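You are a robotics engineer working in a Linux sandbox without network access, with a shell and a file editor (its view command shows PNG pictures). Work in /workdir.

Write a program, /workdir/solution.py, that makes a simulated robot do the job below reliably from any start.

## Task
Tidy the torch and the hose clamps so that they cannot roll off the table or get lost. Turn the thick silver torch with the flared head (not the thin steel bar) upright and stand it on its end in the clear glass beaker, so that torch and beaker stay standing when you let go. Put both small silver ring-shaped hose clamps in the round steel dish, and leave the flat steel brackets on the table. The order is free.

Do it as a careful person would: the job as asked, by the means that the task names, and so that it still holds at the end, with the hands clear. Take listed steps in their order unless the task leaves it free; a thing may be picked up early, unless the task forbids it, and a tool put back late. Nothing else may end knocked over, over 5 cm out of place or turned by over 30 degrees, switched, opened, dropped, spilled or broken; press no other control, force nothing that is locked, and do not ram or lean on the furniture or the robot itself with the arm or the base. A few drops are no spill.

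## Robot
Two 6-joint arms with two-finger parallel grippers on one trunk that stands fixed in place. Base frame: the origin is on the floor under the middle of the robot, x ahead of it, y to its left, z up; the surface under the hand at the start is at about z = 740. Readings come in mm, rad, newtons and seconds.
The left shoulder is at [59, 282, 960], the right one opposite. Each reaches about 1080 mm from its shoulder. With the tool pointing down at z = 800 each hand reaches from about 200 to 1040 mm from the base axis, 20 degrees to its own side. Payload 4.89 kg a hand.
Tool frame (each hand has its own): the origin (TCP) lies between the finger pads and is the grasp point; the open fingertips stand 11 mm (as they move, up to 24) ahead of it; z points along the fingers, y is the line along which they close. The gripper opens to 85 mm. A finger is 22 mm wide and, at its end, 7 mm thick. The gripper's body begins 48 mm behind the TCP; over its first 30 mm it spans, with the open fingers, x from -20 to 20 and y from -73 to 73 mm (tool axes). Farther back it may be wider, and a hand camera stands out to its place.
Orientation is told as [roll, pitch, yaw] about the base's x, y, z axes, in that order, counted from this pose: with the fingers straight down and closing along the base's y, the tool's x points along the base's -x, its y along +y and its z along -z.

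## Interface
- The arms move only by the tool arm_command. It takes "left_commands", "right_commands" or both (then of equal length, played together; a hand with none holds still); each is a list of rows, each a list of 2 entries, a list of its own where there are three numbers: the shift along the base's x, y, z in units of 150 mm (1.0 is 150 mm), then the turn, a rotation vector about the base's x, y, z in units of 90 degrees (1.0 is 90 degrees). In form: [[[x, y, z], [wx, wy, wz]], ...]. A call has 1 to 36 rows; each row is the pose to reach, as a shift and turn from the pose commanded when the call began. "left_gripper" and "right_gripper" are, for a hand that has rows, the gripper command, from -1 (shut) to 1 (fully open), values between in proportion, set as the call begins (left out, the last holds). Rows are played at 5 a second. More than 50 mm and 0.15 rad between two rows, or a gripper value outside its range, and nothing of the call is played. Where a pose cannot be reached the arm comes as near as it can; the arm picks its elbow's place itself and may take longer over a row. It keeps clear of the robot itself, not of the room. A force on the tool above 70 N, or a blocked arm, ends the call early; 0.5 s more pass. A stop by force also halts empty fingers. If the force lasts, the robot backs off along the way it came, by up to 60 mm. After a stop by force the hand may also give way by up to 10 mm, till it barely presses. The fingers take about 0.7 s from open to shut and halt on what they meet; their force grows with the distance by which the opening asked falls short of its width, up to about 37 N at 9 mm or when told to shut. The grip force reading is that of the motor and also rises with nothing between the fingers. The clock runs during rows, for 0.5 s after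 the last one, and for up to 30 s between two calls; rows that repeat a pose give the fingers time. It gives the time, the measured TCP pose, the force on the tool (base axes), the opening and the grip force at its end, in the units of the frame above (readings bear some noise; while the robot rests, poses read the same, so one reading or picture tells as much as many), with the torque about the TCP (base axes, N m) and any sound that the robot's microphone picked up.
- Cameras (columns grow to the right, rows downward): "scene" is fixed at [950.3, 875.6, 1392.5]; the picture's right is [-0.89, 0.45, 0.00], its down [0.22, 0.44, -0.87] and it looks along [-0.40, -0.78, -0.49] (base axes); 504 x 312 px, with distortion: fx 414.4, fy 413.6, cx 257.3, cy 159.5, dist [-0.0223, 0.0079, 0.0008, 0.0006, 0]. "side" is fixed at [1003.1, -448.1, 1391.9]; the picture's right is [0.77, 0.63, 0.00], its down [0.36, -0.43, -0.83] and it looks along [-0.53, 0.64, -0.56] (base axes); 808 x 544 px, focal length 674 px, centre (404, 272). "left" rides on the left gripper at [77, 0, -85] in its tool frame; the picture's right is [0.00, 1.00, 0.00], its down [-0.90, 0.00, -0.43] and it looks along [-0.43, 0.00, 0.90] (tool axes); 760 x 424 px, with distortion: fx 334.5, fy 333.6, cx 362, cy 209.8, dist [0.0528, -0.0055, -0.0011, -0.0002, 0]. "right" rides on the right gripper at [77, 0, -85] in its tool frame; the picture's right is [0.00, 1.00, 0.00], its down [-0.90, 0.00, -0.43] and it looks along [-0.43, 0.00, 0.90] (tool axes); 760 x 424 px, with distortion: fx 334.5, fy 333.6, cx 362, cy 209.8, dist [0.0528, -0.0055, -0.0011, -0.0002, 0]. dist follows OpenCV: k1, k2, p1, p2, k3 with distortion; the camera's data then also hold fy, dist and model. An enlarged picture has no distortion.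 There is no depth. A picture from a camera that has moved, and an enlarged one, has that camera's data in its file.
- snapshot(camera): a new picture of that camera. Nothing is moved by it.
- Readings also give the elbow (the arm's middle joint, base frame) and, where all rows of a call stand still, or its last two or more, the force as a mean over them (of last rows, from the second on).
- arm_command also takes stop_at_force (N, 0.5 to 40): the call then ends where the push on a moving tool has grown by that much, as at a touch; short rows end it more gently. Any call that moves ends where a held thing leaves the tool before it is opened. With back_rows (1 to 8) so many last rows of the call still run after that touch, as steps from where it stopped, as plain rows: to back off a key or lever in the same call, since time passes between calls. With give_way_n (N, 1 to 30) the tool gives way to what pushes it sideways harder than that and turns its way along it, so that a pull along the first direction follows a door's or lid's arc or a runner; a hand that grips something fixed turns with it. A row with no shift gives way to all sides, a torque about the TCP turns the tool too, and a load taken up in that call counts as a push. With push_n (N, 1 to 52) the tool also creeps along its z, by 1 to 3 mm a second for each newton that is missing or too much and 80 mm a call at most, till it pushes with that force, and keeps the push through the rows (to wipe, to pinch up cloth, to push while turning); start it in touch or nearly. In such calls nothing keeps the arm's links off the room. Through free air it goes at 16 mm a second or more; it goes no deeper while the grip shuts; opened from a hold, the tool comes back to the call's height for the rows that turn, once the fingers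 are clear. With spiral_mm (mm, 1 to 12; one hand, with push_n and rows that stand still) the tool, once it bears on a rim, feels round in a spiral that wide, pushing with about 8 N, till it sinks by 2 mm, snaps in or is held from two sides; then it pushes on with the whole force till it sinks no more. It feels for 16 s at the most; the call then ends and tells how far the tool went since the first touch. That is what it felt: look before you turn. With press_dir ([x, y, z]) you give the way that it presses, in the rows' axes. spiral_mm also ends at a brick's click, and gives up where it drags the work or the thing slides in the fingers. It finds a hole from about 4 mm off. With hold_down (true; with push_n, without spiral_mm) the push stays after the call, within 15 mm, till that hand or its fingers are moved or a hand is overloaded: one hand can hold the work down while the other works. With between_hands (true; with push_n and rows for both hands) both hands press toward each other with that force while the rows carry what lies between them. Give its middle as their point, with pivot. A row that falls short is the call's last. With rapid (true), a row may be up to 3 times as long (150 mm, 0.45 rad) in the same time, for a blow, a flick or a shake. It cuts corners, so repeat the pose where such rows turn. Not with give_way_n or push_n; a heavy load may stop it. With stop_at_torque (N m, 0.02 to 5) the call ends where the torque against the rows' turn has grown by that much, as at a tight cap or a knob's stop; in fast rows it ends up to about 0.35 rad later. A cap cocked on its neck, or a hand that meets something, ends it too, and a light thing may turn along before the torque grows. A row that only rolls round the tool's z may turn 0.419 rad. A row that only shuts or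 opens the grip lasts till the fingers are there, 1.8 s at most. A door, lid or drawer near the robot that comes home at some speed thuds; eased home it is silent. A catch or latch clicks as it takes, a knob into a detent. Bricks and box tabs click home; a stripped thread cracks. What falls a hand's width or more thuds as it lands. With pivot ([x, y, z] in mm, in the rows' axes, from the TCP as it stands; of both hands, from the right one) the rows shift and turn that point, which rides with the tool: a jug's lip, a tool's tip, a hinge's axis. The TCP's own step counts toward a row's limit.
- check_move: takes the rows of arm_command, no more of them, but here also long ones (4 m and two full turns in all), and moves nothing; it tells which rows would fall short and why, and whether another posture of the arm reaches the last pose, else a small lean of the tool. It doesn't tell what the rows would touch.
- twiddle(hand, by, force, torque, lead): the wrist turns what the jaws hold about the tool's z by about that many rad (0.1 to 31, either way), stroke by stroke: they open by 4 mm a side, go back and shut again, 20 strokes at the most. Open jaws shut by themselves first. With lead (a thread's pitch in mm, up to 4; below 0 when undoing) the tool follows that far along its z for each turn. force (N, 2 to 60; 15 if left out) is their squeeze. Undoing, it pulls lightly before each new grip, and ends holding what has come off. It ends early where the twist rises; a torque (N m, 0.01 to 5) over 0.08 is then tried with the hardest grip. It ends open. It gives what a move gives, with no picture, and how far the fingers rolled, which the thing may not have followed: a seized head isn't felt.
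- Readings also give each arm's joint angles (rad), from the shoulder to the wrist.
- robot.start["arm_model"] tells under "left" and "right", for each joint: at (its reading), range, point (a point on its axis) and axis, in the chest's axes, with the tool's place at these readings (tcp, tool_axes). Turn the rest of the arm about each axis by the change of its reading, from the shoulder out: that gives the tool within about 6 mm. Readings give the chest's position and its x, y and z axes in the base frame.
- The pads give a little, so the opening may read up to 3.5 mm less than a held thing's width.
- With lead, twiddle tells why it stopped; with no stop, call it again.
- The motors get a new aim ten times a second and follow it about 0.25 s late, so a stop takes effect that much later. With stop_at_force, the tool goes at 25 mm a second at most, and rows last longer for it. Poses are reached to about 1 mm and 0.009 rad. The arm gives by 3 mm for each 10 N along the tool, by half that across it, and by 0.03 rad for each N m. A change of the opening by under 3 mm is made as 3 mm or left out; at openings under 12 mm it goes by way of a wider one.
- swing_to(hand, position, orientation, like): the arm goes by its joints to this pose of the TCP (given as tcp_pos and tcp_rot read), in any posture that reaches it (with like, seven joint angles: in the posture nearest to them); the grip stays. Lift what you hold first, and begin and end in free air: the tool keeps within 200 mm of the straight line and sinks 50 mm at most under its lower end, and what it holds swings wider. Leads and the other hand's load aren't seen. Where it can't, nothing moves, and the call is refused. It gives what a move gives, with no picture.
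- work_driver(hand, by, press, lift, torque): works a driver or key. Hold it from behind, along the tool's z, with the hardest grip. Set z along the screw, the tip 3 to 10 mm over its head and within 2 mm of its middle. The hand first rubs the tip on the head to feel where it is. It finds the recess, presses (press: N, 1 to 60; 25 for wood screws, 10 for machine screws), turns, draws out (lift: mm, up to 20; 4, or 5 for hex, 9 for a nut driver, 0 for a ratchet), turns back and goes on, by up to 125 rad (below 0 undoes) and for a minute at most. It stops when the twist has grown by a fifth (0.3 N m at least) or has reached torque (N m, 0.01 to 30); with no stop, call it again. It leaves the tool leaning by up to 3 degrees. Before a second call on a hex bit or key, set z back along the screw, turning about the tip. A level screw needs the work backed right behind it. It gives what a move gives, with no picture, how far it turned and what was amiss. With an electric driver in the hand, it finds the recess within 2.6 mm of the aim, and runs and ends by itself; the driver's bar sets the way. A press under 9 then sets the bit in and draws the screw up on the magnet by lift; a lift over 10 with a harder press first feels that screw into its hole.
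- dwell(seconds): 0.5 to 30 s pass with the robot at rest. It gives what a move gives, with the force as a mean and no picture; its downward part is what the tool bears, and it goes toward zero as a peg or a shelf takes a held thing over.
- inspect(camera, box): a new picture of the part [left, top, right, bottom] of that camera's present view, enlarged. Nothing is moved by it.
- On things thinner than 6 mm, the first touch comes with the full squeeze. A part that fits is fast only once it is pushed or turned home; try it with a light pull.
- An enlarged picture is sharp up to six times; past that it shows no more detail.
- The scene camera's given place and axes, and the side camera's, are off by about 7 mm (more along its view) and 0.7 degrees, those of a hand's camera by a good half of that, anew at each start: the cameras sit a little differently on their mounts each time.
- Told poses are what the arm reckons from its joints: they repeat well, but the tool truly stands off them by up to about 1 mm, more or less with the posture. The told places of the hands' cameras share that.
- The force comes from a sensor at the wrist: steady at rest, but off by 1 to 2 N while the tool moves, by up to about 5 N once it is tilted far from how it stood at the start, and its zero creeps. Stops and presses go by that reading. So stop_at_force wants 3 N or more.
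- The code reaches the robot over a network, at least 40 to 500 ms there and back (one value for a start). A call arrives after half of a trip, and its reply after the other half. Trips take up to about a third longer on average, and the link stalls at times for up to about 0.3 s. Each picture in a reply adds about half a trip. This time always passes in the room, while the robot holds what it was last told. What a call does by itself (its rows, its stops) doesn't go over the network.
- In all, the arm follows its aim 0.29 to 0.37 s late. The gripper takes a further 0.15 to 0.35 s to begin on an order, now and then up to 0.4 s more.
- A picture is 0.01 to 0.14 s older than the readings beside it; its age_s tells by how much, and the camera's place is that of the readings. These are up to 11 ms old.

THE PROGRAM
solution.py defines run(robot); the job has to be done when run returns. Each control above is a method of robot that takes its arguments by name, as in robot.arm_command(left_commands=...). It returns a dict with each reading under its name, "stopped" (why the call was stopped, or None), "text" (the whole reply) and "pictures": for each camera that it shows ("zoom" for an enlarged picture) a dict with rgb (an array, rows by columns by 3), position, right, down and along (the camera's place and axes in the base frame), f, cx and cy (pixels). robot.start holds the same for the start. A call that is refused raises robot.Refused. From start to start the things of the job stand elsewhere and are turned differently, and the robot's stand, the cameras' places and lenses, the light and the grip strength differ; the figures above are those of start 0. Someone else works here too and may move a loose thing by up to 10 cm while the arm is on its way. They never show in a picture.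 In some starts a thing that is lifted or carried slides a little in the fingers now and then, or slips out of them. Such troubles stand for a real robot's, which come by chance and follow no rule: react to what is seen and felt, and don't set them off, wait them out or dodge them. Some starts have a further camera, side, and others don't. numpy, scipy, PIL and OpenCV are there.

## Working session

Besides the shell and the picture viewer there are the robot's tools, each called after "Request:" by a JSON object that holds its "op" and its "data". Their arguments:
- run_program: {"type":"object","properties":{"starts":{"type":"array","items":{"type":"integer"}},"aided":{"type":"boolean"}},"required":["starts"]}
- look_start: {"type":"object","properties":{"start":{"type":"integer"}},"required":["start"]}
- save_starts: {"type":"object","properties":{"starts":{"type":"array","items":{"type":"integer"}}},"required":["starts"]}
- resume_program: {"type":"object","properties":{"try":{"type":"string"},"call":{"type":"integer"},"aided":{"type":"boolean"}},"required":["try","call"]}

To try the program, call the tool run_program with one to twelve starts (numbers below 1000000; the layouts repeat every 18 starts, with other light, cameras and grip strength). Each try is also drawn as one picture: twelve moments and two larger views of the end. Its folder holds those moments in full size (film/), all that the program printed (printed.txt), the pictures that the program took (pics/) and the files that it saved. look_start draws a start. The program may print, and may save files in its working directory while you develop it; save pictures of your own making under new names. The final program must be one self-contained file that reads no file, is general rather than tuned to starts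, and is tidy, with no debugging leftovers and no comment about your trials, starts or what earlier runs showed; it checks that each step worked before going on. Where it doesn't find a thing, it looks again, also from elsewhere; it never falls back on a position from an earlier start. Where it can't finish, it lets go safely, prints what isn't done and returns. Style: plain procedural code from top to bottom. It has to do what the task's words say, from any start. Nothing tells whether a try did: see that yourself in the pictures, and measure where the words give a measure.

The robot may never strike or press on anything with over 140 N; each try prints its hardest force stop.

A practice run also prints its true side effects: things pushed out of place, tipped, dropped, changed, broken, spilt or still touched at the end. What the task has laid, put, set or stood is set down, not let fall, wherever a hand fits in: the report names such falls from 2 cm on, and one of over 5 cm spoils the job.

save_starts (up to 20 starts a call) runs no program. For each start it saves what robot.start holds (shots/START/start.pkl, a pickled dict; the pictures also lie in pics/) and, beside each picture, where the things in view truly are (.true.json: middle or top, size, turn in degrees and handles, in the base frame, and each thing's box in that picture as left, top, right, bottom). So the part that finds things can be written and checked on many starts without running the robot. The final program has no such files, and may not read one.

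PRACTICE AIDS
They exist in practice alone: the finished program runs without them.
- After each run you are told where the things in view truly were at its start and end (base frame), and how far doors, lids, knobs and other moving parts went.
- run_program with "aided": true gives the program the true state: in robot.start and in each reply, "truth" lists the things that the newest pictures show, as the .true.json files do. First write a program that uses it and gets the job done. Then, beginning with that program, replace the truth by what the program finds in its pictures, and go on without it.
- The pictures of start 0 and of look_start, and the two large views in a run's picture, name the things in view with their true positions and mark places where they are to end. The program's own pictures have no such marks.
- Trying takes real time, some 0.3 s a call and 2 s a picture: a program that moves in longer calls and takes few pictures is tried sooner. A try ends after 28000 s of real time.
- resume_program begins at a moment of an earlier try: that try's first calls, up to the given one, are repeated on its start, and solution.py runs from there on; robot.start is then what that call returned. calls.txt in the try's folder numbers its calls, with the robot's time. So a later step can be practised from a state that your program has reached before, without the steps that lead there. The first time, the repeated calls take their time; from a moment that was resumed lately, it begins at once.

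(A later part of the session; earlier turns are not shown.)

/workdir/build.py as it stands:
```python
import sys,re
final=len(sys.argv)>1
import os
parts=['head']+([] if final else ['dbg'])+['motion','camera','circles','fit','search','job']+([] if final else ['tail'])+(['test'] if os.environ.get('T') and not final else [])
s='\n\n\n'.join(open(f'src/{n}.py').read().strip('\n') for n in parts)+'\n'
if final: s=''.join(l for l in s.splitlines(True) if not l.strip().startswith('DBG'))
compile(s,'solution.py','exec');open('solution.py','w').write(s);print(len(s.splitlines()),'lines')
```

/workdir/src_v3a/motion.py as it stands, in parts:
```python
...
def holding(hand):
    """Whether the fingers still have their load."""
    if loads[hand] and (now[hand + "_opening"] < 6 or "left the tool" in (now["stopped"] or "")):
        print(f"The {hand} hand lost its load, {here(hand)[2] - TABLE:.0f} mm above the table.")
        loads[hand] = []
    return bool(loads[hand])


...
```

```bash
cd /workdir && grep -n "clamp grip\|stopped in\|DROPPED" runs/020_start16/dbg.txt | cut -c1-220 | sed -n 1,30p; cat t_view.py
```

```text
75:74.4 clamp grip left [856.6, 192.9, 768.91, 1.33, 0.0] 41 True 3.65
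89:95.8 DROPPED 0.86 [27.22, 68.22] [[[819.0, 254.0, 750.0], -90.0, 0], [[837.0, 433.0, 747.0], -17.0, 174]]
110:113.6 clamp grip left [830.73, 425.81, 770.83, -0.21, 0.0] 41 True 6.57
116:120.2 clamp grip left [831.58, 427.65, 768.91, 0.84, 0.0] 41 True 31.85
126:134.8   mv left [832.0, 427.8, 860.0, 0.84, -0.0] [832.1, 428.0, 857.3] F [-0.3, 0.4, -0.1] o 30.0 stopped in row 9 (left hand): the held thing left the tool; the commanded pose is now the  
137:143.8 clamp grip left [827.2, 257.9, 768.91, 1.33, 0.0] 41 True 14.49
151:164.6 DROPPED 0.94 [-12.69, 66.49] [[[840.0, 273.0, 750.0], -93.0, 0], [[691.0, 369.0, 746.0], 154.0, 0]]
172:182.0 clamp grip left [846.73, 276.62, 768.91, 0.85, 0.0] 41 True 5.43
194:215.2   mv left [386.3, 451.4, 771.91, 0.78, 0.01] [386.5, 451.0, 778.5] F [0.3, 0.0, 1.8] o 41.6 stopped in row 11 (left hand): the force on the tool changed by as much as was asked; the  
220:232.9 clamp grip left [691.82, 359.03, 768.91, -0.63, 0.0] 41 True 10.58
234:256.7 DROPPED 0.26 [-131.54, -53.28] [[[378.0, 448.0, 760.0], -96.0, 0], [[738.0, 160.0, 753.0], 25.0, 90]]
341:321.5 clamp grip left [733.87, 158.21, 796.25, 0.48, 0.0] 11 True 7.46
412:365.2 clamp grip left [742.23, 163.42, 796.15, 0.44, 0.0] 11 True 15.77
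421:390.1   mv left [741.18, 162.28, 795.88, 0.44, 0.0] [741.0, 162.1, 805.0] F [-0.2, -1.0, 3.3] o 24.0 stopped in row 11 (left hand): the force on the tool changed by as much as was asked; the  
522:447.9 clamp grip left [727.58, 156.14, 796.32, 0.44, 0.0] 11 True 1.62
531:469.8   mv left [728.39, 155.94, 795.65, 0.44, 0.0] [729.4, 155.4, 805.5] F [-0.2, -0.6, 2.0] o 24.0 stopped in row 11 (left hand): the force on the tool changed by as much as was asked; the  
632:527.7 clamp grip left [734.58, 159.41, 794.93, 0.44, 0.0] 11 True 8.62
641:549.1   mv left [736.2, 159.66, 794.38, 0.44, 0.0] [736.5, 159.2, 805.2] F [-0.2, -1.0, 2.8] o 24.4 stopped in row 10 (left hand): the force on the tool changed by as much as was asked; the  
1281:932.9 clamp grip left [994.73, 10.36, 794.06, 2.23, 0.66] 41 True -5.66
1354:994.4 clamp grip left [1021.57, 178.43, 781.85, -0.38, -0.38] 13 True -7.32
1415:1030.7 clamp grip left [1058.25, 129.88, 772.79, 2.58, 0.66] 41 True 3.94
1992:1384.9 clamp grip left [999.59, 12.67, 787.5, 2.3, 0.66] 41 True -5.44
2034:1427.5 clamp grip left [1014.18, 160.28, 776.32, -0.78, -0.38] 41 True -12.44
2100:1463.7 clamp grip left [1054.52, 111.38, 770.93, 2.72, 0.66] 41 True 14.56
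2107:1481.3 clamp grip left [1048.3, 86.69, 776.8, -0.17, -0.66] 13 True -23.82
import sys,glob,json,numpy as np,cv2
d=sys.argv[1];P=np.array(eval(sys.argv[2]),float);lo,hi=int(sys.argv[3]),int(sys.argv[4])
T=[]
for f in sorted(glob.glob(d+'/pics/*_zoom.json')):
    n=int(f.split('/')[-1].split('_')[0])
    if not lo<=n<=hi: continue
    j=json.load(open(f));R=np.array([j['right'],j['down'],j['along']]).T
    l=(P-j['position'])@R;u=j['f']*l[:2]/l[2]+[j['cx'],j['cy']];r=j['f']*45/l[2]
    im=cv2.imread(f[:-4]+'png')
    if l[2]<0 or not(r*.5<u[0]<im.shape[1]-r*.5 and r*.5<u[1]<im.shape[0]-r*.5): continue
    s=150/r
    t=cv2.warpAffine(im,np.array([[s,0,150-s*u[0]],[0,s,150-s*u[1]]]),(300,300),flags=cv2.INTER_CUBIC)
    cv2.putText(t,'%d r%.0f'%(n,r),(3,14),0,.5,(0,255,0));T.append((r,t))
T=[t for r,t in T][:20] if len(sys.argv)<7 else [t for r,t in sorted(T,key=lambda a:-a[0])][:20]
while len(T)%5:T.append(0*T[0])
cv2.imwrite(sys.argv[5],np.vstack([np.hstack(T[i:i+5]) for i in range(0,len(T),5)]))
```

```bash
cd /workdir && sed -n 335,425p runs/020_start16/dbg.txt | cut -c1-230 | grep -v " glance \| lifted " | head -90
```

```text
321.5 edge [695.65, 229.07, 763.02, 1.71, -0.2] 0.37 0.019999999552965164
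321.5   pic 72 left [734.0, 162.0, 760.0, 0.0] [['torch', [411.0, 62.0, 762.0], 104.0, 0], ['beaker', [470.0, -231.0, 787.0], 117.0, 0], [' clamp', [378.0, 448.0, 760.0], -96.0, 0], ['s dish', [365.0, 427.0, 761.0], 11.0, 0], [' c
321.5 clamp [734.15, 166.46, 754.0] 0.56 rim 0.36 housing 0.49000000953674316
321.5 edge [733.83, 158.29, 762.75, 0.48, 0.0] 0.47 0.3400000035762787
321.5 clamp grip left [733.87, 158.21, 796.25, 0.48, 0.0] 11 True 7.46
321.5 check every row is in reach [0.26, 0.58, 0.0, 1.44, 2.03, 1.42, 1.68]
333.6   mv left [733.87, 158.21, 856.25, 0.48, 0.0] [734.4, 158.1, 855.7] F [-0.2, -0.3, 1.3] o 66.4  
333.6   pic 73 left [734.0, 158.0, 782.0, 0.0, 39.0] [['torch', [411.0, 62.0, 762.0], 104.0, 0], ['beaker', [470.0, -231.0, 787.0], 117.0, 0], [' clamp', [378.0, 448.0, 760.0], -96.0, 0], ['s dish', [365.0, 427.0, 761.0], 11.0, 0]
333.6 clamp [741.74, 156.88, 754.0] 1.75 rim 0.24 housing 0.52
333.6 edge [735.74, 159.12, 761.82, 0.44, -0.03] 0.34 0.6499999761581421
333.6 IN DISH [[385.18, 451.42, 766.0, 4.33]]
333.6 go left [705.63, 143.18, 974.51, 0.48, 0.15] 3
339.0   mv left [705.63, 143.18, 974.51, 0.48, 0.15] [705.2, 143.4, 974.9] F [0.0, -0.5, 1.4] o 85.2  
339.0   pic 74 left [734.0, 158.0, 754.0] [['torch', [411.0, 62.0, 762.0], 104.0, 0], ['beaker', [470.0, -231.0, 787.0], 117.0, 0], [' clamp', [378.0, 448.0, 760.0], -96.0, 0], ['s dish', [365.0, 427.0, 761.0], 11.0, 0], [' clamp'
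339.0   pic 75 left [713.0, 210.0, 754.0, 0.0] [['torch', [411.0, 62.0, 762.0], 104.0, 0], ['beaker', [470.0, -231.0, 787.0], 117.0, 0], [' clamp', [378.0, 448.0, 760.0], -96.0, 0], ['s dish', [365.0, 427.0, 761.0], 11.0, 0], [' c
339.0 clamp [713.93, 207.99, 754.0] 1.82 rim 0.4 housing 0.37
339.0 edge [722.67, 211.09, 759.26, 0.05, -0.69] 0.33 0.029999999329447746
339.0   pic 76 left [703.0, 244.0, 754.0, 0.0] [['torch', [411.0, 62.0, 762.0], 104.0, 0], ['beaker', [470.0, -231.0, 787.0], 117.0, 0], [' clamp', [378.0, 448.0, 760.0], -96.0, 0], ['s dish', [365.0, 427.0, 761.0], 11.0, 0], [' c
339.0 clamp [699.78, 242.54, 754.0] 1.61 rim 0.47 housing 0.34
339.0 edge [700.05, 233.98, 760.75, 0.14, -0.79] 0.4 0.05000000074505806
339.0   pic 77 left [698.0, 279.0, 754.0, 0.0] [['torch', [411.0, 62.0, 762.0], 104.0, 0], ['beaker', [470.0, -231.0, 787.0], 117.0, 0], [' clamp', [378.0, 448.0, 760.0], -96.0, 0], ['s dish', [365.0, 427.0, 761.0], 11.0, 0], [' c
339.0 clamp [696.79, 278.48, 754.0] 0.42 rim 0.32 housing 0.38
339.0 edge [698.82, 282.95, 757.97, 0.09, 0.04] 0.35 0.05999999865889549
339.0   pic 78 left [831.0, 255.0, 760.0, 0.0] [['torch', [411.0, 62.0, 762.0], 104.0, 0], ['beaker', [470.0, -231.0, 787.0], 117.0, 0], [' clamp', [378.0, 448.0, 760.0], -96.0, 0], ['s dish', [365.0, 427.0, 761.0], 11.0, 0], [' c
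339.0 clamp [828.35, 250.57, 754.0] 0.63 rim 0.17 housing 0.4000000059604645
339.0 edge [829.44, 243.68, 759.42, 1.94, 0.48] 0.24 0.3499999940395355
339.0   pic 79 left [737.0, 161.0, 760.0, 0.0] [['torch', [411.0, 62.0, 762.0], 104.0, 0], ['beaker', [470.0, -231.0, 787.0], 117.0, 0], [' clamp', [378.0, 448.0, 760.0], -96.0, 0], ['s dish', [365.0, 427.0, 761.0], 11.0, 0], [' c
339.0 clamp [738.91, 159.72, 754.0] 1.68 rim 0.24 housing 0.52
339.0 edge [733.77, 158.6, 762.53, 0.44, -0.01] 0.39 0.6200000047683716
339.0   pic 80 left [848.0, 189.0, 760.0, 0.0] [['torch', [411.0, 62.0, 762.0], 104.0, 0], ['beaker', [470.0, -231.0, 787.0], 117.0, 0], [' clamp', [378.0, 448.0, 760.0], -96.0, 0], ['s dish', [365.0, 427.0, 761.0], 11.0, 0], [' c
339.0 clamp [851.81, 188.05, 754.0] 0.77 rim 0.29 housing 0.36000001430511475
339.0 edge [849.46, 187.28, 761.14, -1.41, -0.63] 0.24 0.44999998807907104
339.0   pic 81 left [705.0, 198.0, 788.0, 0.0] [['torch', [411.0, 62.0, 762.0], 104.0, 0], ['beaker', [470.0, -231.0, 787.0], 117.0, 0], [' clamp', [378.0, 448.0, 760.0], -96.0, 0], ['s dish', [365.0, 427.0, 761.0], 11.0, 0], [' c
339.0 clamp [721.43, 210.05, 754.0] 6.21 rim 0.4 housing 0.56
339.0 edge [719.17, 204.37, 758.52, -0.1, -0.62] 0.36 0.07999999821186066
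339.0   pic 82 left [700.0, 217.0, 788.0, 0.0] [['torch', [411.0, 62.0, 762.0], 104.0, 0], ['beaker', [470.0, -231.0, 787.0], 117.0, 0], [' clamp', [378.0, 448.0, 760.0], -96.0, 0], ['s dish', [365.0, 427.0, 761.0], 11.0, 0], [' c
339.0 clamp [699.84, 242.36, 754.0] 1.61 rim 0.48 housing 0.35
339.0 edge [700.79, 234.68, 757.04, 0.16, -0.72] 0.36 0.07000000029802322
339.0 go left [773.37, 219.88, 907.53, -1.57, 0.15] 3
365.2   mv left [773.37, 219.88, 907.53, -1.57, 0.15] [773.8, 219.6, 906.6] F [-0.2, -1.1, 0.3] o 85.2  
365.2   pic 83 left [774.0, 208.0, 754.0] [['torch', [411.0, 62.0, 762.0], 104.0, 0], ['beaker', [470.0, -231.0, 787.0], 117.0, 0], [' clamp', [378.0, 448.0, 760.0], -96.0, 0], ['s dish', [365.0, 427.0, 761.0], 11.0, 0], [' clamp'
365.2   pic 84 left [708.0, 204.0, 754.0, 0.0] [['torch', [411.0, 62.0, 762.0], 104.0, 0], ['beaker', [470.0, -231.0, 787.0], 117.0, 0], [' clamp', [378.0, 448.0, 760.0], -96.0, 0], ['s dish', [365.0, 427.0, 761.0], 11.0, 0], [' c
365.2 clamp [711.84, 204.41, 754.0] 5.86 rim 0.42 housing 0.36
365.2 edge [712.9, 206.63, 757.11, -0.14, 0.55] 0.35 0.09000000357627869
365.2   pic 85 left [1020.0, 70.0, 754.0, 0.0] [['torch', [411.0, 62.0, 762.0], 104.0, 0], ['beaker', [470.0, -231.0, 787.0], 117.0, 0], [' clamp', [378.0, 448.0, 760.0], -96.0, 0], ['s dish', [365.0, 427.0, 761.0], 11.0, 0], [' c
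365.2 clamp [1019.28, 71.15, 754.0] 0.7 rim 0.4 housing 0.5699999928474426
365.2 edge [1024.95, 73.69, 759.32, 0.79, 0.39] 0.3 0.2199999988079071
365.2   pic 86 left [936.0, 105.0, 754.0, 0.0] [['torch', [411.0, 62.0, 762.0], 104.0, 0], ['beaker', [470.0, -231.0, 787.0], 117.0, 0], [' clamp', [378.0, 448.0, 760.0], -96.0, 0], ['s dish', [365.0, 427.0, 761.0], 11.0, 0], [' c
365.2 clamp [936.36, 105.4, 754.0] 6.07 rim 0.39 housing 0.550000011920929
365.2 edge [935.13, 106.89, 753.9, 0.58, 0.04] 0.3 0.4099999964237213
365.2   pic 87 left [854.0, 203.0, 760.0, 0.0] [['torch', [411.0, 62.0, 762.0], 104.0, 0], ['beaker', [470.0, -231.0, 787.0], 117.0, 0], [' clamp', [378.0, 448.0, 760.0], -96.0, 0], ['s dish', [365.0, 427.0, 761.0], 11.0, 0], [' c
365.2 clamp [856.62, 195.06, 754.0] 0.7 rim 0.25 housing 0.3700000047683716
365.2 edge [850.85, 199.0, 758.94, 1.3, 0.72] 0.27 0.6800000071525574
365.2   pic 88 left [735.0, 159.0, 760.0, 0.0] [['torch', [411.0, 62.0, 762.0], 104.0, 0], ['beaker', [470.0, -231.0, 787.0], 117.0, 0], [' clamp', [378.0, 448.0, 760.0], -96.0, 0], ['s dish', [365.0, 427.0, 761.0], 11.0, 0], [' c
365.2 clamp [737.09, 156.41, 754.0] 3.42 rim 0.27 housing 0.5899999737739563
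365.2 edge [735.97, 160.29, 762.65, 0.44, -0.01] 0.48 0.5899999737739563
365.2 clamp grip left [742.23, 163.42, 796.15, 0.44, 0.0] 11 True 15.77
365.2 check every row is in reach [0.14, 0.7, 0.0, 1.23, 1.91, 1.73, -1.43]
383.1   mv left [742.23, 163.42, 856.15, 0.44, 0.0] [741.7, 163.7, 856.9] F [-0.6, 0.2, 1.2] o 66.4  
383.1   pic 89 left [736.0, 160.0, 782.0, 0.0, 39.0] [['torch', [411.0, 62.0, 762.0], 104.0, 0], ['beaker', [470.0, -231.0, 787.0], 117.0, 0], [' clamp', [378.0, 448.0, 760.0], -96.0, 0], ['s dish', [365.0, 427.0, 761.0], 11.0, 0]
383.1 clamp [742.86, 159.16, 754.0] 1.75 rim 0.24 housing 0.49
383.1 edge [734.74, 159.53, 762.39, 0.45, 0.01] 0.39 0.6700000166893005
383.1 go left [741.18, 162.28, 840.88, 0.44, 0.0] 3
387.3   mv left [741.18, 162.28, 840.88, 0.44, 0.0] [741.6, 161.7, 840.6] F [-0.6, -0.2, 1.5] o 24.0  
390.1   mv left [741.18, 162.28, 795.88, 0.44, 0.0] [741.0, 162.1, 805.0] F [-0.2, -1.0, 3.3] o 24.0 stopped in row 11 (left hand): the force on the tool changed by as much as was asked; the  
392.3   mv left [741.0, 162.1, 805.2, 0.44, 0.0] [741.0, 162.1, 805.2] F [-0.3, -1.3, 3.0] o 24.0  
395.1   mv left [741.0, 162.1, 900.0, 0.44, 0.0] [740.8, 162.2, 899.9] F [-0.1, -0.6, 1.1] o 24.0  
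395.1 IN DISH [[385.18, 451.42, 766.0, 4.33]]
395.1 go left [706.29, 144.87, 974.51, 0.45, 0.15] 3
```

```bash
cd /workdir && ls runs/020_start16/pics | grep -c zoom.json; grep -n "" runs/020_start16/calls.txt | awk '/inspect/{n++; if(n==72||n==89||n==113) print n, $0}' | cut -c1-160; python t_view.py runs/020_start16 '[738,160,760]' 150 330 v/a.png big
```

```text
471
72 160:160 327.2 s inspect
89 183:183 383.2 s inspect
113 216:216 462.7 s inspect
```

View /workdir/v/a.png

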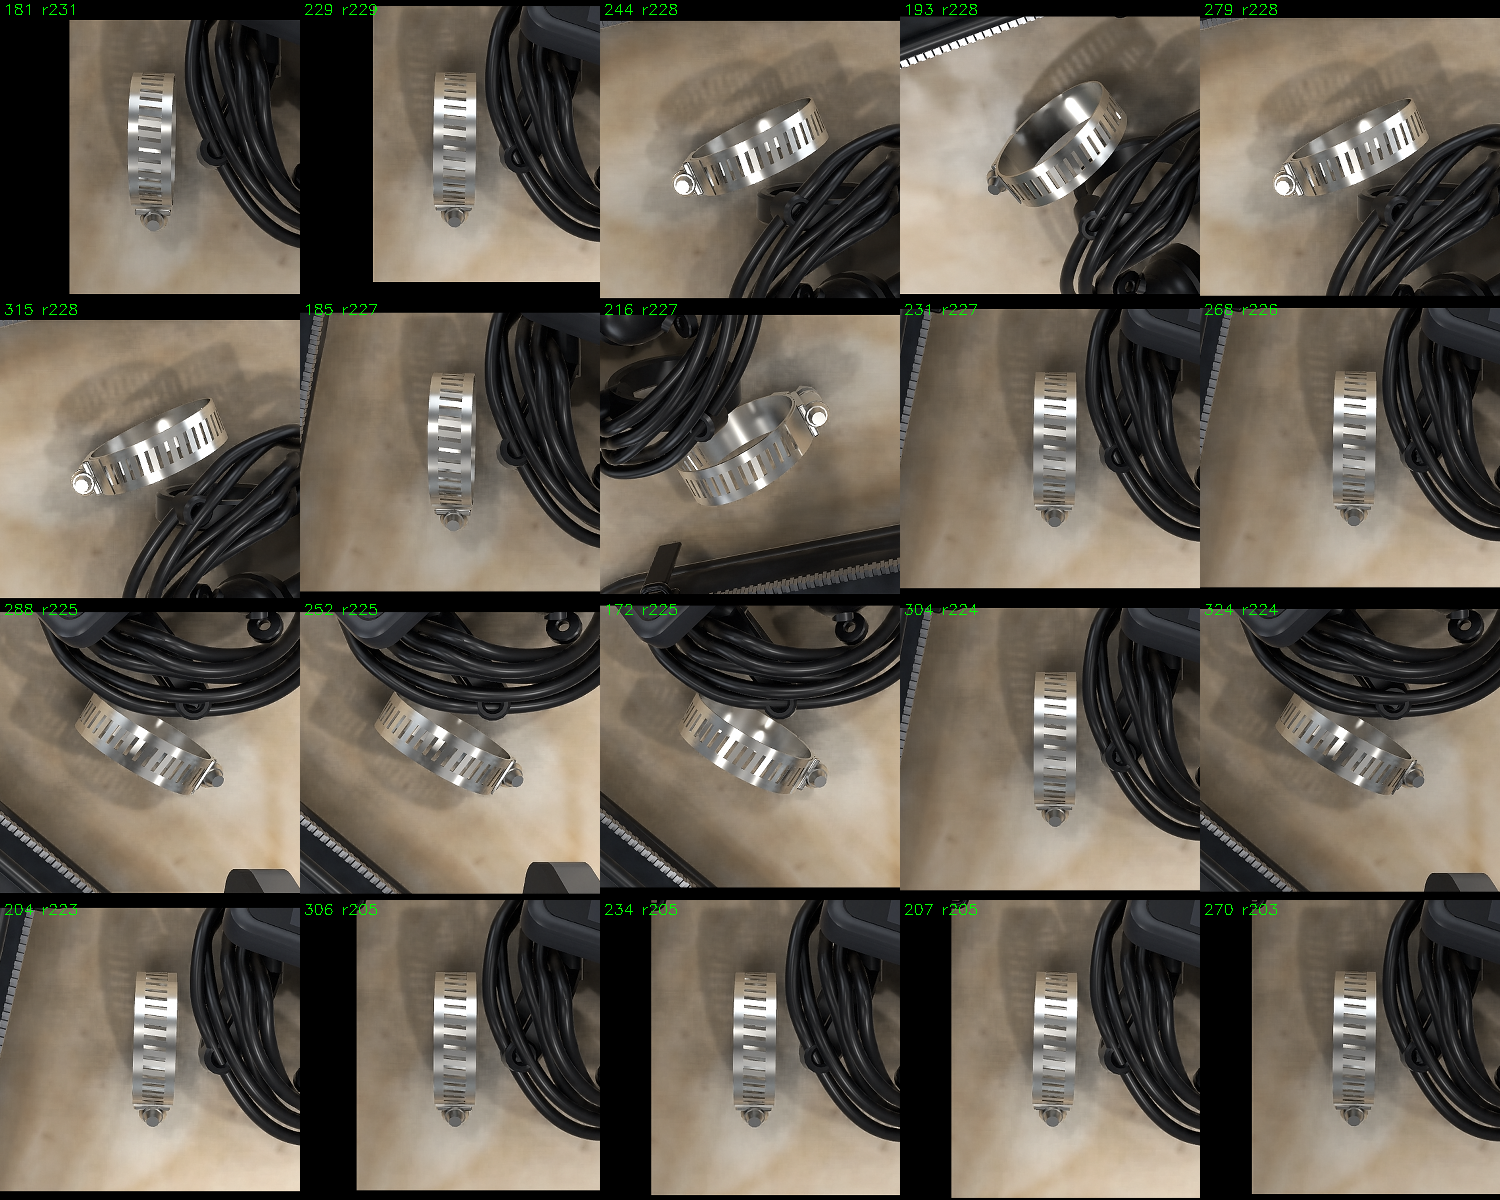

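```bash
cd /workdir && for d in runs/01[1-7]_*; do [ -f $d/printed.txt ] && grep -H "lost its load" $d/printed.txt | sed 's#runs/##; s#/printed.txt:The##; s#hand lost its load,##; s#above the table.##'; done | tr '\n' ';' | cut -c1-3000; ls runs | cut -c1-3 | sort | uniq -c | tr '\n' ' '
```

```text
013_start200000 left  115 mm ;013_start207204 left  75 mm ;013_start207204 left  88 mm ;013_start212607 left  117 mm ;013_start214408 right  83 mm ;013_start214408 right  108 mm ;014_start218010 left  120 mm ;014_start218010 right  115 mm ;014_start219811 left  100 mm ;014_start219811 left  116 mm ;014_start219811 left  87 mm ;014_start219811 left  65 mm ;014_start219811 left  140 mm ;014_start225214 left  78 mm ;014_start228816 left  78 mm ;014_start228816 left  109 mm ;015_start4 left  140 mm ;016_start12 left  120 mm ;016_start13 left  120 mm ;016_start13 left  75 mm ;017_start303602 right  112 mm ;017_start310806 left  139 mm ;017_start310806 left  78 mm ;
      1 002       2 003       6 004       3 005       9 006       9 007      12 008       4 009      12 010       4 011       1 012       9 013       9 014       3 015       6 016       9 017       1 018       1 019       6 020 
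```

View /workdir/start0/pics/000_side.png

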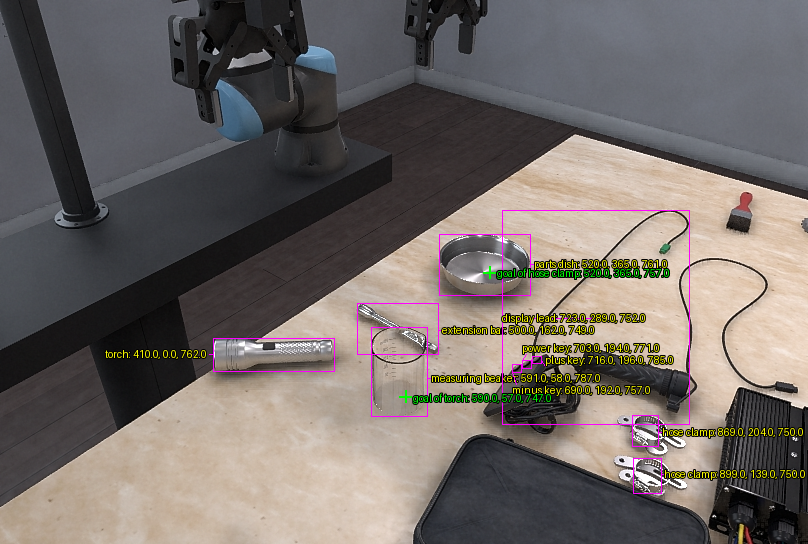

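```bash
cd /workdir && python build.py final && grep -nE "DBG|truth|open\(|imwrite|_run|__import__" solution.py; awk 'length>120{print FILENAME": "FNR": "length}' solution.py; python - <<'E'
import ast,re
s=open('solution.py').read();t=ast.parse(s)
names=[n.name for n in t.body if isinstance(n,ast.FunctionDef)]
for n in t.body:
    if isinstance(n,ast.Assign):
        for x in ast.walk(n.targets[0]):
            if isinstance(x,ast.Name): names.append(x.id)
    if isinstance(n,(ast.Import,ast.ImportFrom)): names+= [a.asname or a.name for a in n.names]
print('unused',[n for n in names if len(re.findall(r'\b'+n+r'\b',s))<2])
for f in ast.walk(t):
    if isinstance(f,ast.FunctionDef):
        st={x.id for x in ast.walk(f) if isinstance(x,ast.Name) and isinstance(x.ctx,ast.Store)}|{a.arg for a in f.args.args}
        ld={x.id for x in ast.walk(f) if isinstance(x,ast.Name) and isinstance(x.ctx,ast.Load)}
        if st-ld-{'_'}: print(f.name,st-ld-{'_'})
E
python -m pyflakes solution.py 2>&1 | head; grep -n "#" solution.py | grep -v "^[0-9]*:# ---" | cut -c1-140
```

```text
1322 lines
unused []
python3.13: No module named pyflakes
20:AREA = np.array([[230.0, -900.0], [1080.0, 900.0]])     # corners of the area that is searched
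21:CLEAR = 7.0                                             # least gap kept to an obstacle
23:# Radius and height of each kind of rim, and the cell size with which it is searched for.
29:# Ways to take a clamp: the hand's turn from its direction, the shift that way, the width held, and a cost.
30:# A lying clamp is held across its ring or, where room is short, by its housing; one on edge by the top of its band.
31:LYING, ON_EDGE = 14.0, 39.0         # how tall it is
36:# Along the torch from its head's face: its radii, its crosswise edges and the places to hold it.
42:TORCH_SLOPE = 0.055                 # of its axis as it lies
43:HOLD_BIAS = 2.5                     # how much too far ahead the hand's camera places a held torch
45:now = {}                            # the latest readings
46:cameras = {}                        # each hand's camera, in its tool's axes
47:loads = {"left": [], "right": []}   # balls that cover what each hand holds
48:obstacles = {}                      # what the hands must not touch: (distance in plan, top)
49:clutter = {}                        # low things that they keep away from where they can
50:places = {}                         # where each kind of thing was seen last
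51:hints = {}                          # where each kind of thing might be, best first
530:# For each kind of thing: the looks that it may have, and how many guesses of each are followed up.
731:# For each kind of thing: how much of the picture is enlarged, how it is measured, and the score that it needs.
994:            if clamp[4] == ON_EDGE:     # a finger lays it flat on the way out
```

```bash
cd /workdir && cp solution.py final_v3.py && rm -rf src_v3b && cp -r src src_v3b && md5sum solution.py final_v3.py
```

```text
5f0d235907a44445af816d4f7f77fa32  solution.py
5f0d235907a44445af816d4f7f77fa32  final_v3.py
```

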